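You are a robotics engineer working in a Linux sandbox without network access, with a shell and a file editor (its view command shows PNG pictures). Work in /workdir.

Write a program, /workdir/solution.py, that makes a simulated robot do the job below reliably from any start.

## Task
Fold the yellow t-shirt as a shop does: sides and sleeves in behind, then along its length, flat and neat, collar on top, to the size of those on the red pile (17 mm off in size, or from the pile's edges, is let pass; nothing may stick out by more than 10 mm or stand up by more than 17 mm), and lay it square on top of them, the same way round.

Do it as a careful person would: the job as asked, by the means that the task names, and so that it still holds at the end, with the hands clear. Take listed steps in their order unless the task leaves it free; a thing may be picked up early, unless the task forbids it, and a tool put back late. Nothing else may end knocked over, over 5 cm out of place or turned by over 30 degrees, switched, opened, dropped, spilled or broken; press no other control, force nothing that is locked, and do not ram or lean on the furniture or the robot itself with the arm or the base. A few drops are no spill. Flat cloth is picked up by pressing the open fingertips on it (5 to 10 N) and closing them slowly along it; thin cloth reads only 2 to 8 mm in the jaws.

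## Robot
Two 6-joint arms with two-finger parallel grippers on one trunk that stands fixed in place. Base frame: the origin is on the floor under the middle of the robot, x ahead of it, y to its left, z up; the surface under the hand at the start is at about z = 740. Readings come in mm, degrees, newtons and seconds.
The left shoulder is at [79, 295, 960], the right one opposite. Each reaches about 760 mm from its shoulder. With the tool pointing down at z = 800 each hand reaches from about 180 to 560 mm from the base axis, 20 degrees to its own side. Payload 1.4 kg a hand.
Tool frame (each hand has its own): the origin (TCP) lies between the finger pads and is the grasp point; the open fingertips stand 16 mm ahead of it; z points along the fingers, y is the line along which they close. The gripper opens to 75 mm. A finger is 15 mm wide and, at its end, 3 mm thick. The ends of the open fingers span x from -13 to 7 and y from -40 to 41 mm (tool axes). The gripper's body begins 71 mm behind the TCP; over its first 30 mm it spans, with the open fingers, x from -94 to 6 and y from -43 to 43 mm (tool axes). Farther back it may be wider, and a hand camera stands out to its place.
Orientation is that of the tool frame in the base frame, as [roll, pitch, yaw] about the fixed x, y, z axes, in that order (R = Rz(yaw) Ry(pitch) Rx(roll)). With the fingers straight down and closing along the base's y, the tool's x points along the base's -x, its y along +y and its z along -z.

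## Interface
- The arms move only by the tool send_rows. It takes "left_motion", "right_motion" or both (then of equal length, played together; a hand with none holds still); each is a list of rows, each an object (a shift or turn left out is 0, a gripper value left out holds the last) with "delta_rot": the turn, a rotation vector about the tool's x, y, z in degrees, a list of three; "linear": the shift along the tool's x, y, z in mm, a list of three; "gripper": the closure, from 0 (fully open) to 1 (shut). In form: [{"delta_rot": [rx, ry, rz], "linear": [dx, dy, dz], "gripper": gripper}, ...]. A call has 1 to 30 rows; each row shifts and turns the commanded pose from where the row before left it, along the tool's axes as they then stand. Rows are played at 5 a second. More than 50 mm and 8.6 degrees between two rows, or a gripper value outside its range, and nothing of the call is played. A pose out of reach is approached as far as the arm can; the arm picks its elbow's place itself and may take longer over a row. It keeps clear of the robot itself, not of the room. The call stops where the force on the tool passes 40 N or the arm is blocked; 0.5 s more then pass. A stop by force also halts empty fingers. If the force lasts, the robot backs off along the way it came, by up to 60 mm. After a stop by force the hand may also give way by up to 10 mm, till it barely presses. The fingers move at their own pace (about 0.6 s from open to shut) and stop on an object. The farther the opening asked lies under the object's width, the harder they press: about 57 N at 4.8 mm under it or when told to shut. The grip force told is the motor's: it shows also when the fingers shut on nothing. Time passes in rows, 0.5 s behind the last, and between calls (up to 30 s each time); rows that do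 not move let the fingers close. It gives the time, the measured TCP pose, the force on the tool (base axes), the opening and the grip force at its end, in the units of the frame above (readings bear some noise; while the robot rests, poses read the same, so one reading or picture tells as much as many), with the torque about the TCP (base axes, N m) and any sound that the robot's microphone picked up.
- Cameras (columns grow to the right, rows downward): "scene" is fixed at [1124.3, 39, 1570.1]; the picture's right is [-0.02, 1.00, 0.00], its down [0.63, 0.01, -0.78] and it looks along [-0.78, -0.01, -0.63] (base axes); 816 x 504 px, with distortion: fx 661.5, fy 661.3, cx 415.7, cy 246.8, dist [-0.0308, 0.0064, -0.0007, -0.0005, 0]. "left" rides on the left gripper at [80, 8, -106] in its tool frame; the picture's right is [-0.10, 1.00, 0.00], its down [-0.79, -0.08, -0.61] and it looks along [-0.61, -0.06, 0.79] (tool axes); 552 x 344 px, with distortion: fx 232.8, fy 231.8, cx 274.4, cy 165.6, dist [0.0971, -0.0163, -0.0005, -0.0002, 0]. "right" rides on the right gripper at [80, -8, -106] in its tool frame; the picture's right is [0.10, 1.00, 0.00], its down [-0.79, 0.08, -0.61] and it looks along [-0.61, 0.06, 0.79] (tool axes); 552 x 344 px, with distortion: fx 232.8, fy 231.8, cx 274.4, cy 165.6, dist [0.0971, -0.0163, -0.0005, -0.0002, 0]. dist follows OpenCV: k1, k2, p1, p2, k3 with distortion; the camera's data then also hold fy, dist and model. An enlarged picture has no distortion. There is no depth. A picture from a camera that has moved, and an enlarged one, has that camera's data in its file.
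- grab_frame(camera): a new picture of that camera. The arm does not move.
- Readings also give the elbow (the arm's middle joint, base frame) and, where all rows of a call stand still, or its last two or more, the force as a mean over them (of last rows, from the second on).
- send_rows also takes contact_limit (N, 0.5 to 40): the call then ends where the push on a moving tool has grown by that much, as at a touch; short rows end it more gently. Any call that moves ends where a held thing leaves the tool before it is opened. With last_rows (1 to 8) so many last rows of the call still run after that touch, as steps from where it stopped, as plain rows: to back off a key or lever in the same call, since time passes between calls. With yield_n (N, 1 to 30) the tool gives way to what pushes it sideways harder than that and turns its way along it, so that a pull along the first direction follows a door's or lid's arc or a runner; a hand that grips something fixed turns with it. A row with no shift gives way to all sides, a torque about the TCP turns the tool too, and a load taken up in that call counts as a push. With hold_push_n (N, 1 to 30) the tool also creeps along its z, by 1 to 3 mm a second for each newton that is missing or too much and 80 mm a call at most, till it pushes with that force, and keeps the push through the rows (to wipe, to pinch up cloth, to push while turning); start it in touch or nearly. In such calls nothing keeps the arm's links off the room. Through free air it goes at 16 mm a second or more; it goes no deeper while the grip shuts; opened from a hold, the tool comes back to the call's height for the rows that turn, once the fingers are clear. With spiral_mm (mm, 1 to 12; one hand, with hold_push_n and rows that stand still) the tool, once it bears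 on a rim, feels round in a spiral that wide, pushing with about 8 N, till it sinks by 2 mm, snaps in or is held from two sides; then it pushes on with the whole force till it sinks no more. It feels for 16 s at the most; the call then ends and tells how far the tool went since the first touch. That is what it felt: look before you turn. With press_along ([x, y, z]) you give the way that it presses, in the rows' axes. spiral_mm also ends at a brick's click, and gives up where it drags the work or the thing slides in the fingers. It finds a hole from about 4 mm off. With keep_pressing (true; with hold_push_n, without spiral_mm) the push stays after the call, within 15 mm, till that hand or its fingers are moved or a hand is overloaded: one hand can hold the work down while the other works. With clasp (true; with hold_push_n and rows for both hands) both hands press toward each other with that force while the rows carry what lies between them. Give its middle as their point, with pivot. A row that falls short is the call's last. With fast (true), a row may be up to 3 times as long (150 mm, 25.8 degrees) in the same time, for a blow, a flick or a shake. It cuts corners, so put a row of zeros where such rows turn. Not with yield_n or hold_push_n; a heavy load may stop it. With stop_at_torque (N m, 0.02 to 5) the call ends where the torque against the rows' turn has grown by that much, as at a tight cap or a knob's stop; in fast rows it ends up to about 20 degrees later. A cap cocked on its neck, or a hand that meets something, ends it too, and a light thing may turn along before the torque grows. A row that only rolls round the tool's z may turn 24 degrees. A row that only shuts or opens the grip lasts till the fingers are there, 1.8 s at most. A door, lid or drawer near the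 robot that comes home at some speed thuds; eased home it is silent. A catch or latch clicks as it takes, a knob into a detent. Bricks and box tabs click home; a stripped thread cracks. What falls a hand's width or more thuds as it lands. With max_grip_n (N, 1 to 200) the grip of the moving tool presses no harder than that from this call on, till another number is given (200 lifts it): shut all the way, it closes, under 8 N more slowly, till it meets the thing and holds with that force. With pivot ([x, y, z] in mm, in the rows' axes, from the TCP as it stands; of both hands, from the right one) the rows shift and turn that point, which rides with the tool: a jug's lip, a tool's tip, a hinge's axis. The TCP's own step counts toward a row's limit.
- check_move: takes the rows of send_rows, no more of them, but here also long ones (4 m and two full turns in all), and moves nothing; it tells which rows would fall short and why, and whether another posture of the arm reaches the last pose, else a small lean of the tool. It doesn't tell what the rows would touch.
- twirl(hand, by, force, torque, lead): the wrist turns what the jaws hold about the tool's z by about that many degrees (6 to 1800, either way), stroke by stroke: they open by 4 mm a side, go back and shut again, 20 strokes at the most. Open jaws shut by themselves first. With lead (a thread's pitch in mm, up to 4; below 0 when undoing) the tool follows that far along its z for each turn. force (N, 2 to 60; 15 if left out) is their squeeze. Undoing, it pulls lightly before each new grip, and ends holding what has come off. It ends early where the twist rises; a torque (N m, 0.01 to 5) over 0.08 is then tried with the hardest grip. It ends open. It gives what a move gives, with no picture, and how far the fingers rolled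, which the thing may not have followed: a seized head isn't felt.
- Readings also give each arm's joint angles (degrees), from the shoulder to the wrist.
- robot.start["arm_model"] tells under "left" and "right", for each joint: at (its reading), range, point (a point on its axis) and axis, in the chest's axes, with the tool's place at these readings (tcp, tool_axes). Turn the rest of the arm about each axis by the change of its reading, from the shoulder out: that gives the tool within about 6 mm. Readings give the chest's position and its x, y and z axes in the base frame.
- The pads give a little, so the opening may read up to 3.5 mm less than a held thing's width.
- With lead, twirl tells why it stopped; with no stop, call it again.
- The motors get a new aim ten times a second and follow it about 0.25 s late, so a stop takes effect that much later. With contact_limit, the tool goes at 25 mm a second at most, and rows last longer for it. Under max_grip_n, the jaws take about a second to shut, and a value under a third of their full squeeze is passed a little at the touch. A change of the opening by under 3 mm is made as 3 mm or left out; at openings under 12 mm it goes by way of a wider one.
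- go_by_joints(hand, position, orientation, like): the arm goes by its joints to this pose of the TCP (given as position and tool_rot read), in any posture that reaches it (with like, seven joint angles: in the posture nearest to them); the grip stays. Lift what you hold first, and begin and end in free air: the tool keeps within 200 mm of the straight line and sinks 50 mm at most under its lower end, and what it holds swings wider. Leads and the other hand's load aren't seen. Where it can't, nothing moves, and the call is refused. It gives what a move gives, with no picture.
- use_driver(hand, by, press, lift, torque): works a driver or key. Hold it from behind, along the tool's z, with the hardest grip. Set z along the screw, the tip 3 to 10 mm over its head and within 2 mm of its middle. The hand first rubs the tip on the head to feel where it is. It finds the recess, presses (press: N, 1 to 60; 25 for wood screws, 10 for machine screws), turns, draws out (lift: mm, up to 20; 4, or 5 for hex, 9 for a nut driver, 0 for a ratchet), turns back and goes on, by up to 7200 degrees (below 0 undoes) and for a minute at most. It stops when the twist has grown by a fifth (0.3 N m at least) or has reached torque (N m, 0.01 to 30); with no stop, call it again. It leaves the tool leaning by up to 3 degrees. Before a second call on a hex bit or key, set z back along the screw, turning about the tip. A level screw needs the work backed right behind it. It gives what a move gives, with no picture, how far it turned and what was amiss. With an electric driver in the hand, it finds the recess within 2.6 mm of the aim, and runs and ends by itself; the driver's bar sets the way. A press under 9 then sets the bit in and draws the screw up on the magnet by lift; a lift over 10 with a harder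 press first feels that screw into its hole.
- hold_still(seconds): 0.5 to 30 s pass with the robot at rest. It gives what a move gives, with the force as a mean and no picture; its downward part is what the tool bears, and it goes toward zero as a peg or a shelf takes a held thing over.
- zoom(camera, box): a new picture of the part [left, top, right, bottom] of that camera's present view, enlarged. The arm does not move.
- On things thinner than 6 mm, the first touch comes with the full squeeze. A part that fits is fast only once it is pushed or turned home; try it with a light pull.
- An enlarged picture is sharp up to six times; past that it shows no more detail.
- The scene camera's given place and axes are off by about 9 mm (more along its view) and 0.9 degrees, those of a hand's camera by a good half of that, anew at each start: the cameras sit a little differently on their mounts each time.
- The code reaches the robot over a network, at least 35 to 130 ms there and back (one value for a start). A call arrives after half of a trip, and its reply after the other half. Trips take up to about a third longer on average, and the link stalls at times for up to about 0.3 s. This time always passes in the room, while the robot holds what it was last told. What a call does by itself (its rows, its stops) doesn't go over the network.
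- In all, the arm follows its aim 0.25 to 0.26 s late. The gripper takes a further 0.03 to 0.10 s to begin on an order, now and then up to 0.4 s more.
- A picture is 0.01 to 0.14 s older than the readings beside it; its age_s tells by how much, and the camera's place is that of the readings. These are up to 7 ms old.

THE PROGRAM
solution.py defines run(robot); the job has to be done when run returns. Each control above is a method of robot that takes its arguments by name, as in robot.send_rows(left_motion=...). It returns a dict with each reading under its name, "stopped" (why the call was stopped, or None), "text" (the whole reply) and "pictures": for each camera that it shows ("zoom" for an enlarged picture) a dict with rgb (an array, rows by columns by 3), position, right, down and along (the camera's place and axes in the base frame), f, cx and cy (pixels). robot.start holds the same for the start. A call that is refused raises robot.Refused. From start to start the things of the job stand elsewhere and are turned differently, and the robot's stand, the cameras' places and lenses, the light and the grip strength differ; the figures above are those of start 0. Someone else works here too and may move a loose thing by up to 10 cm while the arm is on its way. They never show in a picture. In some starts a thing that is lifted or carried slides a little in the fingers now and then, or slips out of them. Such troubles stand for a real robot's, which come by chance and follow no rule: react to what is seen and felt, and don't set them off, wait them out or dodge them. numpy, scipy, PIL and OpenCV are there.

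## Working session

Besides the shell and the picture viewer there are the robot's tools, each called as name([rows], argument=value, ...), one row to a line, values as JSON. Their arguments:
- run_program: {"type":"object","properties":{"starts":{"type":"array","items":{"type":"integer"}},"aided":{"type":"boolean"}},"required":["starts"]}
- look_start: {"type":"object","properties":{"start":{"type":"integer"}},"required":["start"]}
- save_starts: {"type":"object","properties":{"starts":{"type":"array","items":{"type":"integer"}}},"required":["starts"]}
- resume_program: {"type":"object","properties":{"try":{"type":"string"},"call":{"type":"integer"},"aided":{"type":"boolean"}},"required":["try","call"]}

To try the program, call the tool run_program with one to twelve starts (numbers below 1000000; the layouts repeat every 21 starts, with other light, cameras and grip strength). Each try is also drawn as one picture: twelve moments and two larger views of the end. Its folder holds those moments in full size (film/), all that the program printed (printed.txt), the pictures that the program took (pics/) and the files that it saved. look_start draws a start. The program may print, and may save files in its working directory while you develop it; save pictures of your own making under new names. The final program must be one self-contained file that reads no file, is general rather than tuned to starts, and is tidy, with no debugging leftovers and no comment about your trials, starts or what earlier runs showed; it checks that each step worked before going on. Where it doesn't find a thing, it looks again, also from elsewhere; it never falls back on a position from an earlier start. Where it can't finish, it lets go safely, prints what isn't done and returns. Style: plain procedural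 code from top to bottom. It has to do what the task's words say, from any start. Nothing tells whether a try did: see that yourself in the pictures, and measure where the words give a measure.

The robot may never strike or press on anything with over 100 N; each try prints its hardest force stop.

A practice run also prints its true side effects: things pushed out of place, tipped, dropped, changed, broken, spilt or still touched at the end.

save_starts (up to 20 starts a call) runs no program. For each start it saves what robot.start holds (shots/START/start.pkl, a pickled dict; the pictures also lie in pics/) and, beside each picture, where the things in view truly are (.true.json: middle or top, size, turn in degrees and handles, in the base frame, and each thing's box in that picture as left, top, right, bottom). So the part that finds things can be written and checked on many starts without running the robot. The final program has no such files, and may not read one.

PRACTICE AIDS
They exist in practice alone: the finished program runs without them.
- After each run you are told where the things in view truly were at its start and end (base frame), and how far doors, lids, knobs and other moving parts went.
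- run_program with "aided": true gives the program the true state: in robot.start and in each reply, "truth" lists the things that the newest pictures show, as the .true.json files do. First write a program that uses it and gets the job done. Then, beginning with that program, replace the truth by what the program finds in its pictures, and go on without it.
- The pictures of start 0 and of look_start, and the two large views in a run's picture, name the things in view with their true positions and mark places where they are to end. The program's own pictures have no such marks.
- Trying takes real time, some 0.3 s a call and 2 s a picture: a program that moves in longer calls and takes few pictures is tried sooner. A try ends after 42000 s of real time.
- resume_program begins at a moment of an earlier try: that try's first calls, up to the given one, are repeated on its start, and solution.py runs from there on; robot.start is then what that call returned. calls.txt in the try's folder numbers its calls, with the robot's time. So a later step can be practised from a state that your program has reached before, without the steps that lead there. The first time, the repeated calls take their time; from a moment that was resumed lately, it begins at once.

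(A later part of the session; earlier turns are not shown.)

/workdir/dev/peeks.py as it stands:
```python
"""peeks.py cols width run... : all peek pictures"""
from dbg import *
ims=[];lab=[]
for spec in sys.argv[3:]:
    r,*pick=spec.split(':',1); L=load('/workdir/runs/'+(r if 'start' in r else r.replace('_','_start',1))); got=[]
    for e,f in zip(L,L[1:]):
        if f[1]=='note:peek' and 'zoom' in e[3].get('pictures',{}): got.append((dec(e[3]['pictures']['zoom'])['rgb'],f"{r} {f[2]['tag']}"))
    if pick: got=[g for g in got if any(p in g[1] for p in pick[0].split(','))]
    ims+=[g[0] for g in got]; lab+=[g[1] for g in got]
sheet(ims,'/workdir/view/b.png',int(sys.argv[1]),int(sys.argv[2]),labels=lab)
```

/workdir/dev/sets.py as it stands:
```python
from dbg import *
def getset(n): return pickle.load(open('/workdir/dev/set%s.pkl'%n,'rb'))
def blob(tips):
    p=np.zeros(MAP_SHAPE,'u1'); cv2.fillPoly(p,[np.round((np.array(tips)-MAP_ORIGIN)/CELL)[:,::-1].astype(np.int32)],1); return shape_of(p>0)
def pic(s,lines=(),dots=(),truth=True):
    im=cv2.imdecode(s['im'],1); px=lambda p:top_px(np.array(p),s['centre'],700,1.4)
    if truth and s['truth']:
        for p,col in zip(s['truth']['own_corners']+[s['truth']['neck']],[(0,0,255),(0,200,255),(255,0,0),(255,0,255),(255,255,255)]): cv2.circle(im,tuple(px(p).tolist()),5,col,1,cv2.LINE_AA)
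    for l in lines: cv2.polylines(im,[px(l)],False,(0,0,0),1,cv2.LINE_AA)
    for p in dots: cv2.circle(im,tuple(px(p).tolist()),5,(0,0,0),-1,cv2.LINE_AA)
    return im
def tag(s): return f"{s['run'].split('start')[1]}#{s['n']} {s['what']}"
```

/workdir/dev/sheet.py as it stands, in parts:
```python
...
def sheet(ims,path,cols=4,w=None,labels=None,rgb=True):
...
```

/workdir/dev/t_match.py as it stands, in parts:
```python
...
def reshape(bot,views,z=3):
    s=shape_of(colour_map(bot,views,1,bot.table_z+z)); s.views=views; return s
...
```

View /workdir/view/a.png

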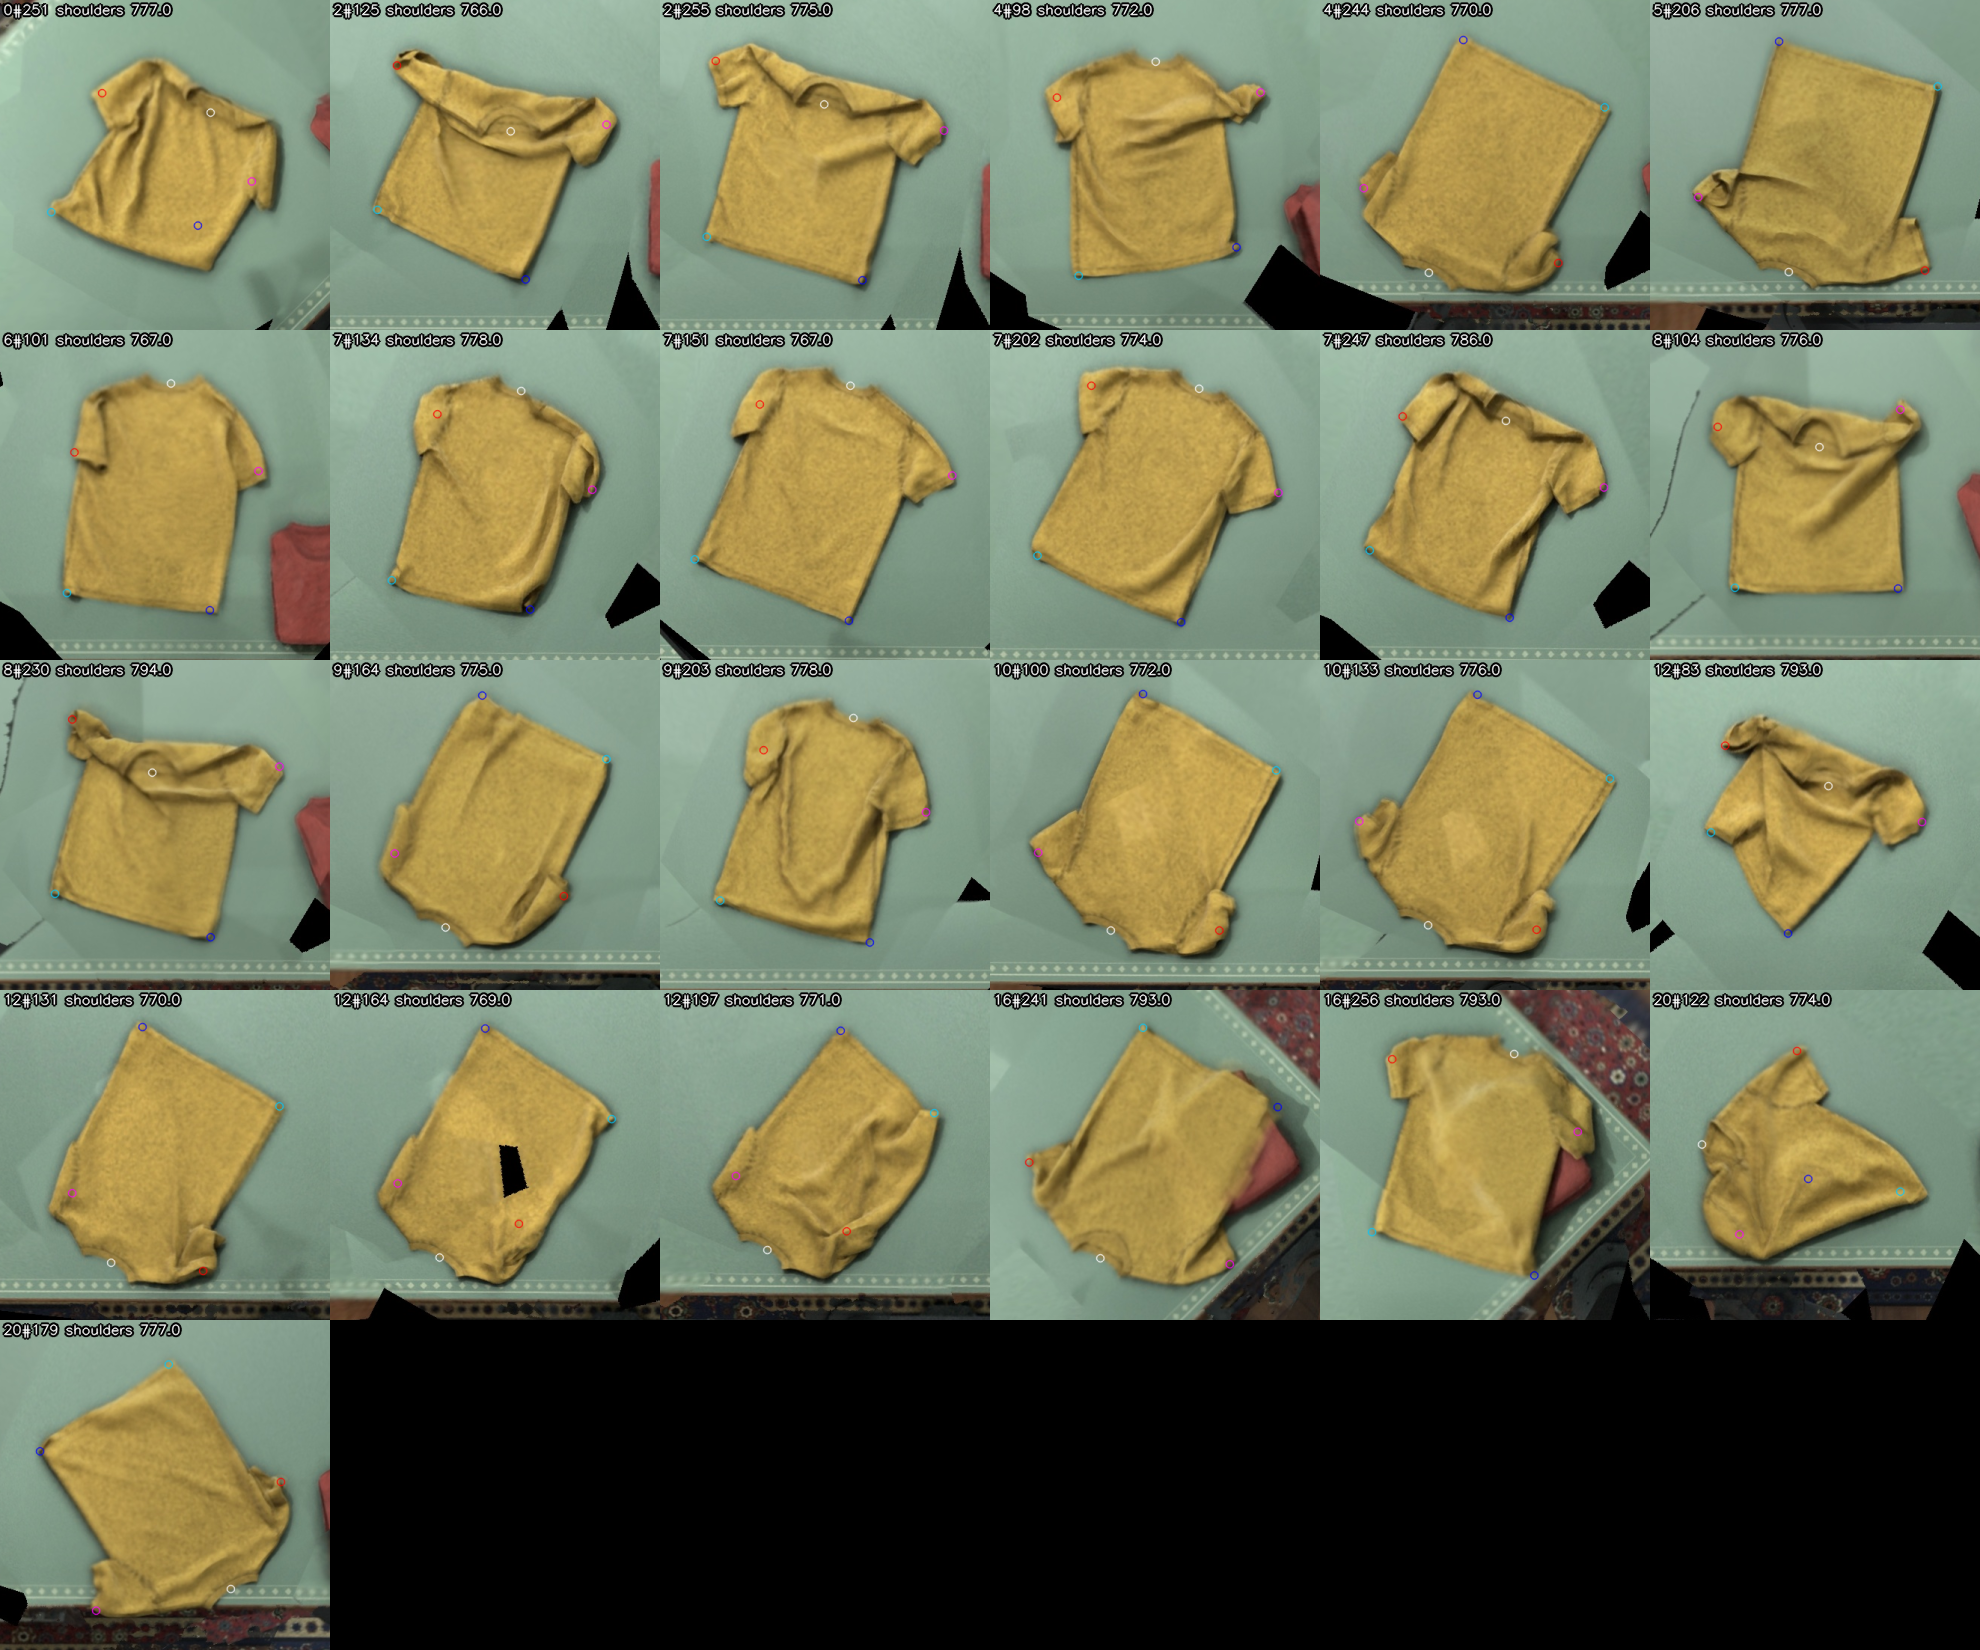

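View /workdir/view/b.png

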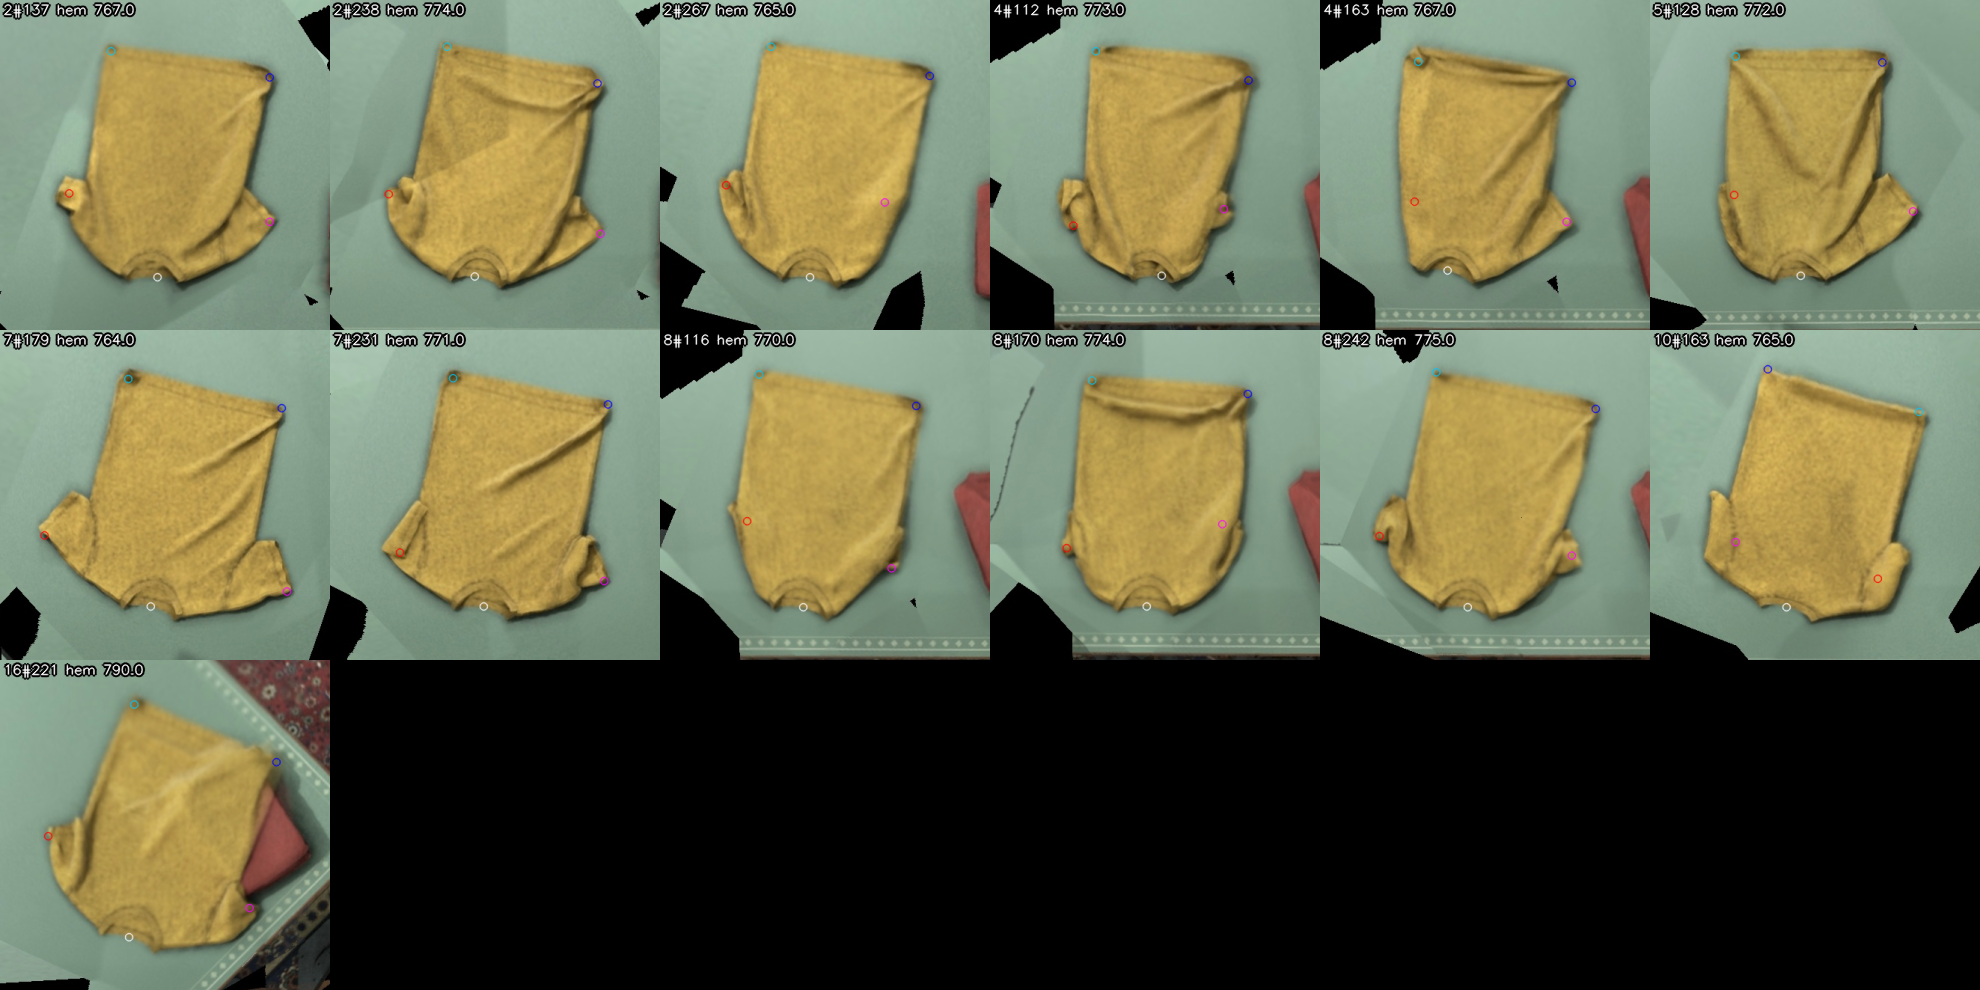

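```bash
cd /workdir/dev; ./py - <<'E'
from sets import *
S=[s for s in getset('016') if (s['run'].endswith('t20') and 208<=s['n']<=247) or (s['run'].endswith('t10') and 192<=s['n']<=277)]
ims=[]
for s,nx in zip(S,S[1:]+[None]):
    m=np.array(nx['marks'])[:,:2].reshape(-1,2,2) if nx and nx['run']==s['run'] else []
    ims.append(pic(s,lines=list(m),dots=[x[0] for x in m]))
sheet(ims,'/workdir/view/a.png',6,330,labels=[tag(s)+f" {s['truth']['top_z']}" for s in S])
E
for s in 10 20; do grep -v '^  #' ../runs/016_start$s/printed.txt | grep -A2 'MOVE slide\|^edge\|make way' | grep -v 'LOOK\|^--\|flat' | cut -c1-260; done; ./py peeks.py 4 480 016_20:slide 016_10:slide
```

```text
edge 1 at 83.46616014893998 79.98395988321685 rough 4.104698919558558
try at [307.9 174.3 165.5] strain 114.0 rough 80.8
make way [307.9 174.3 165.5] -> [448.  -49.4 240. ] share 1
MOVE slide strain 1.6 cost 0.0 [448.  -49.4 240. ] left [647.6 189.8 747.3]->[523.9 282.  744.7] jaws [ 75.5 150. ] lean [27.5  5. ] right [374.3 131.3 745.6]->[507.1   3.  746.5] jaws [ 30.5 105. ] lean [12.5 20. ]
   slid left [-2.   0.3 -2.6] w75.0 right [ 2.3 -2.9 -2.7] w74.5 
edge 1 at 89.46724082982941 83.69886243843023 rough 4.1258056631423585
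try at [441.2 -47.3 238.5] strain 0.5 rough 1.7
MOVE side strain 0.5 cost 0.0  right [352.  178.  742.5]->[491.9  94.7 764.1] jaws [149.2 145.7] lean [20. 30.] left [536.  382.  741.3]->[583.6 353.6 764.1] jaws [149.2 155.4] lean [10. 15.]
make way [544.7 144.7 240.6] -> [526.2 118.2 337.5] share 1
MOVE slide strain 3.1 cost 0.0 [526.2 118.2 337.5] left [618.4 275.4 746.5]->[387.6 175.6 744.1] jaws [ 60.6 157.5] lean [20.  0.] right [473.8  69.9 747.8]->[609.   56.8 749. ] jaws [ 60.6 157.5] lean [32.5 45. ]
   slid left [-0.3  2.2 -2.1] w74.5 right [-3.4  2.8 -3.1] w74.8 
make way [605.5  69.9 322.3] -> [397.7  -1.9 225. ] share 1
MOVE slide strain 0.4 cost 0.0 [397.7  -1.9 225. ] left [601.9  69.7 747.3]->[398.    1.6 744.7] jaws [ 67.3 -30. ] lean [27.5  5. ]
   slid left [5.3 1.6 3.6] w75.0 
edge -1 at 92.4472720199617 97.21872200797236 rough 4.123672102936922
try at [ 308.3 -240.6  209.3] strain 114.6 rough 66.6
make way [ 308.3 -240.6  209.3] -> [480.   77.9 127.5] share 1
MOVE slide strain 3.6 cost 0.0 [480.   77.9 127.5] left [ 405.  -157.6  749.2]->[575.9  -6.1 748.3] jaws [104.3  22.5] lean [45. 35.] right [ 490.7 -310.2  745.2]->[ 437.1 -112.6  744.3] jaws [104.3  22.5] lean [7.5 0. ]
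   slid left [ -5.2  12.  -19.4] w74.9 right [ 3.4  3.8 -1.8] w74.9 Traceback (most recent call last):
  File "<stdin>", line 5, in <module>
IndexError: too many indices for array: array is 1-dimensional, but 2 were indexed
```

View /workdir/view/a.png

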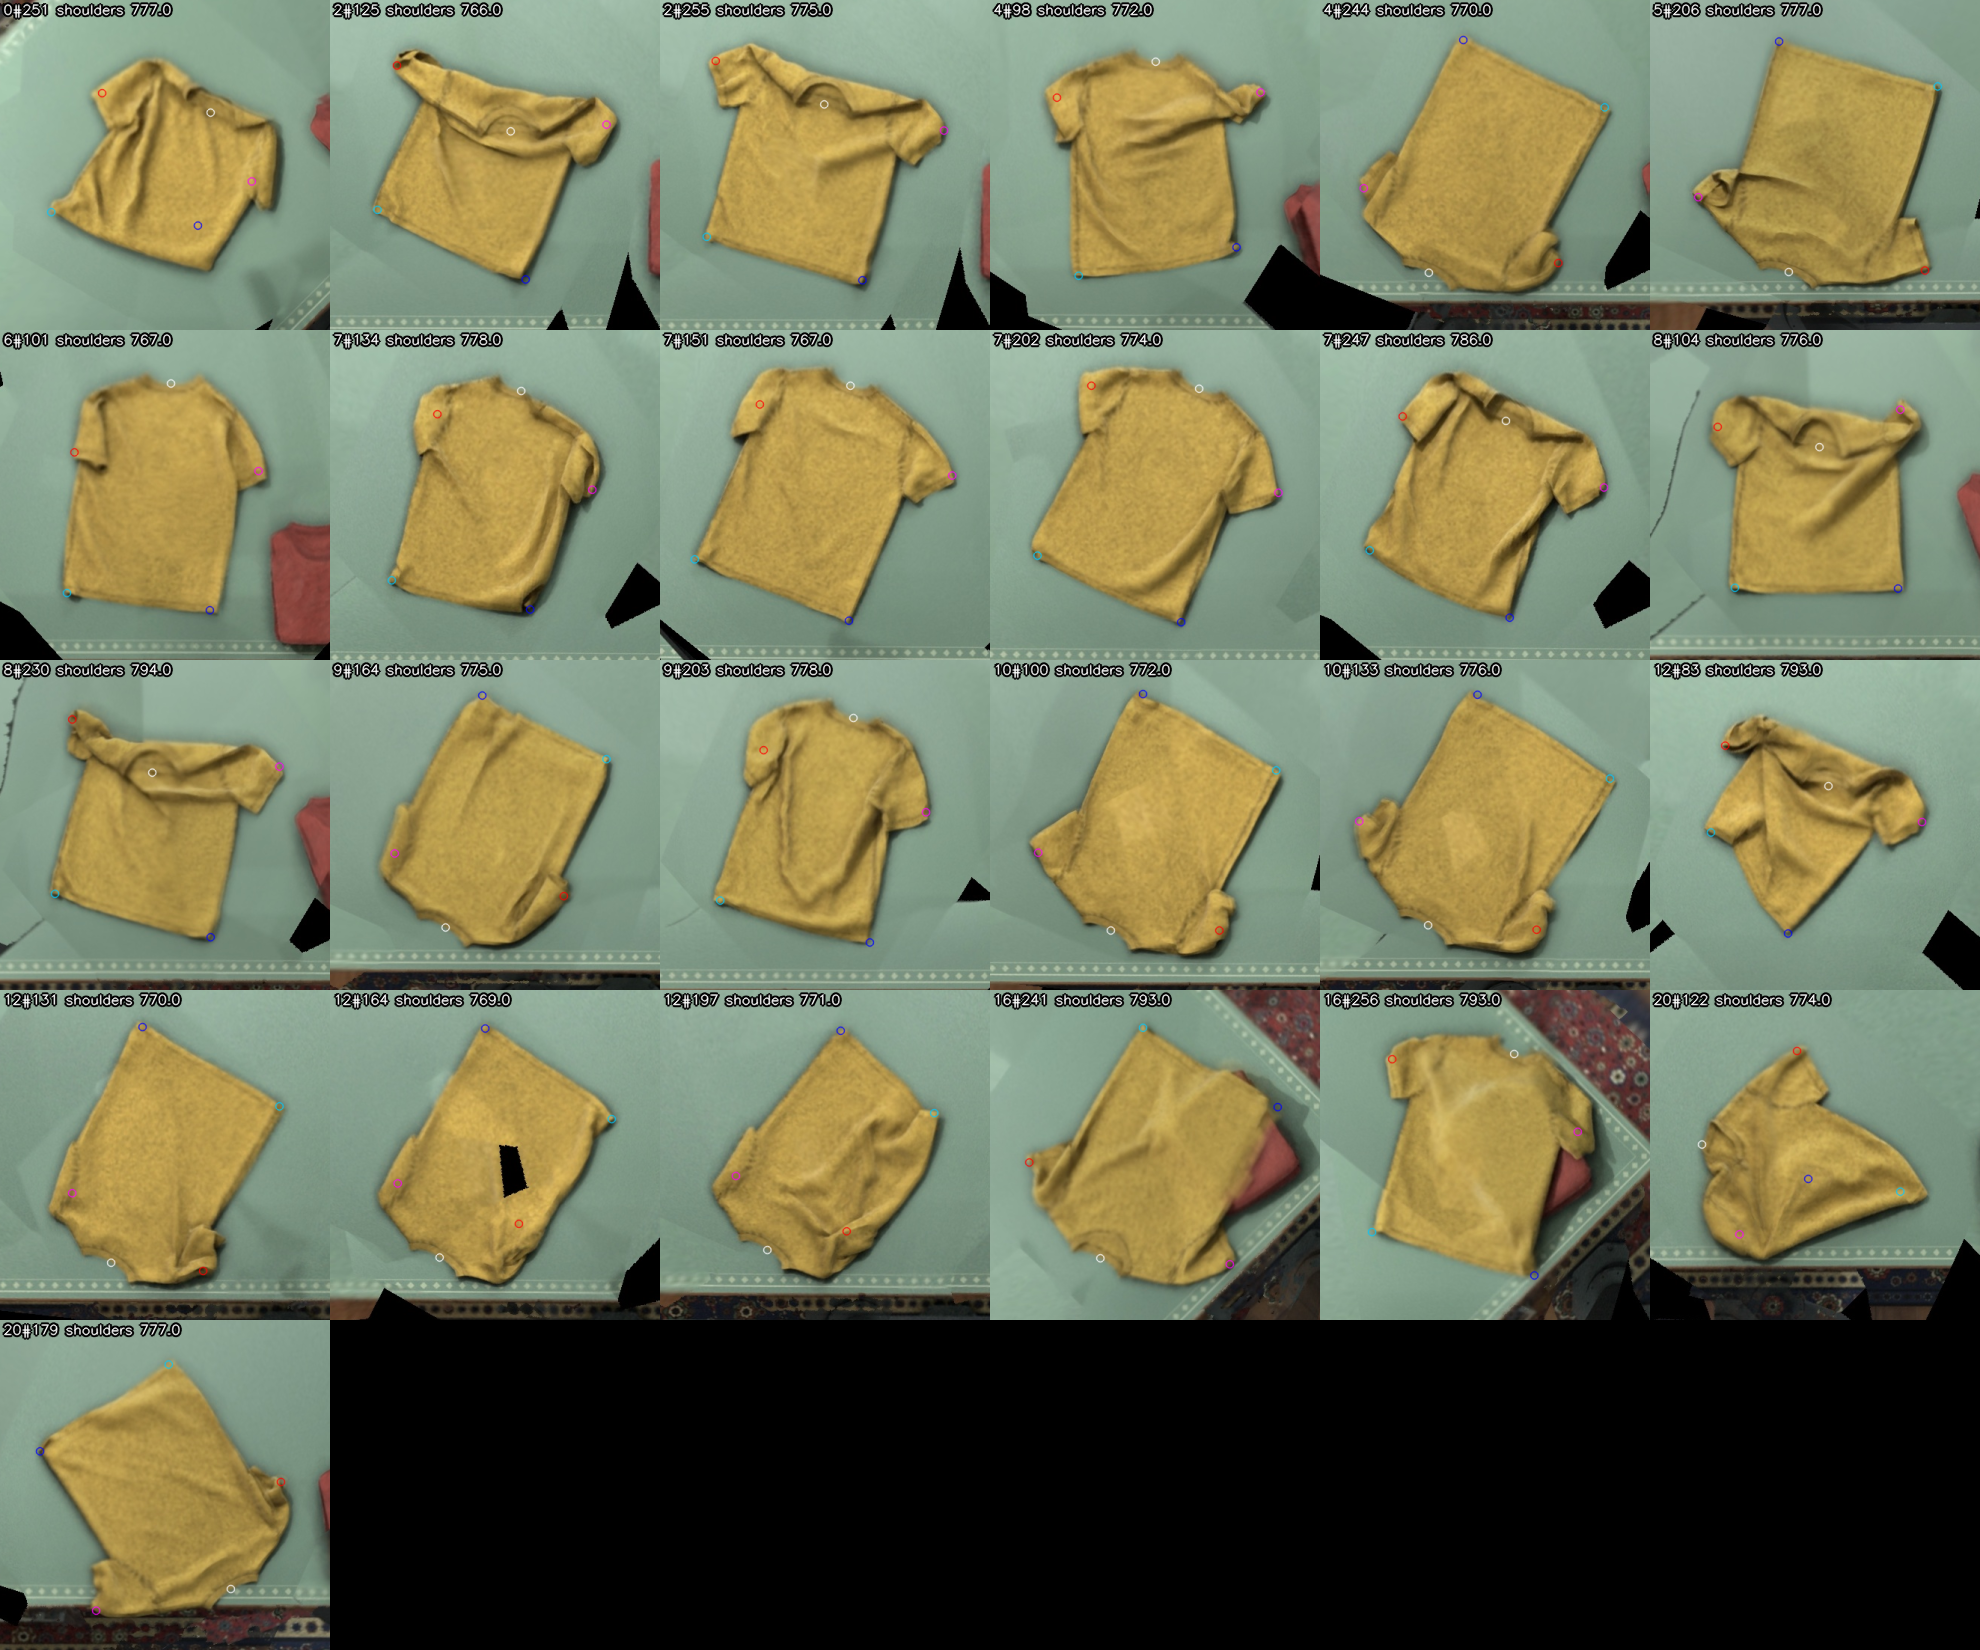

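```bash
cd /workdir/dev; ls; wc -l parts/* hooks.py; cat build.py
```

```text
__pycache__
both.sh
build.py
cal0.py
cal1.py
cal2.py
dbg.py
ex.py
hooks.py
kin.py
layouts.pkl
lib.py
mk16.py
mkset.py
mock.py
mot0.py
parts
parts_old1
parts_old2
peeks.py
py
rec.py
set016.pkl
setA.pkl
sets.py
sheet.py
show.py
t_carry.py
t_close.py
t_cuff.py
t_drag.py
t_face.py
t_feas.py
t_fric.py
t_gap.py
t_lay.py
t_match.py
t_pile.py
t_plan.py
t_pose.py
t_rec.py
t_scene.py
t_set.py
t_track.py
t_x3.py
t_x4.py
t_x5.py
v.py
vis0.py
x1.py
x2.py
x3.py
x4.py
x5.py
  109 parts/p0_head.py
  215 parts/p1_arm.py
  388 parts/p2_sight.py
  146 parts/p2z_shape.py
  372 parts/p3_hands.py
  212 parts/p4_spread.py
  155 parts/p5_fold.py
  175 parts/p6_pile.py
   25 parts/p7_run.py
   56 hooks.py
 1853 total
"""build.py [dev|final]"""
import glob,sys,re
src='\n\n'.join(open(f).read() for f in sorted(glob.glob('/workdir/dev/parts/p*.py')))
dev=src+'\n\n'+open('/workdir/dev/hooks.py').read()
open('/workdir/dev/lib.py','w').write(dev)
if sys.argv[1:]==['dev']: open('/workdir/solution.py','w').write(dev)
if sys.argv[1:]==['final']: open('/workdir/solution.py','w').write(''.join(l for l in src.splitlines(True) if not l.rstrip().endswith('#DEV')))
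```

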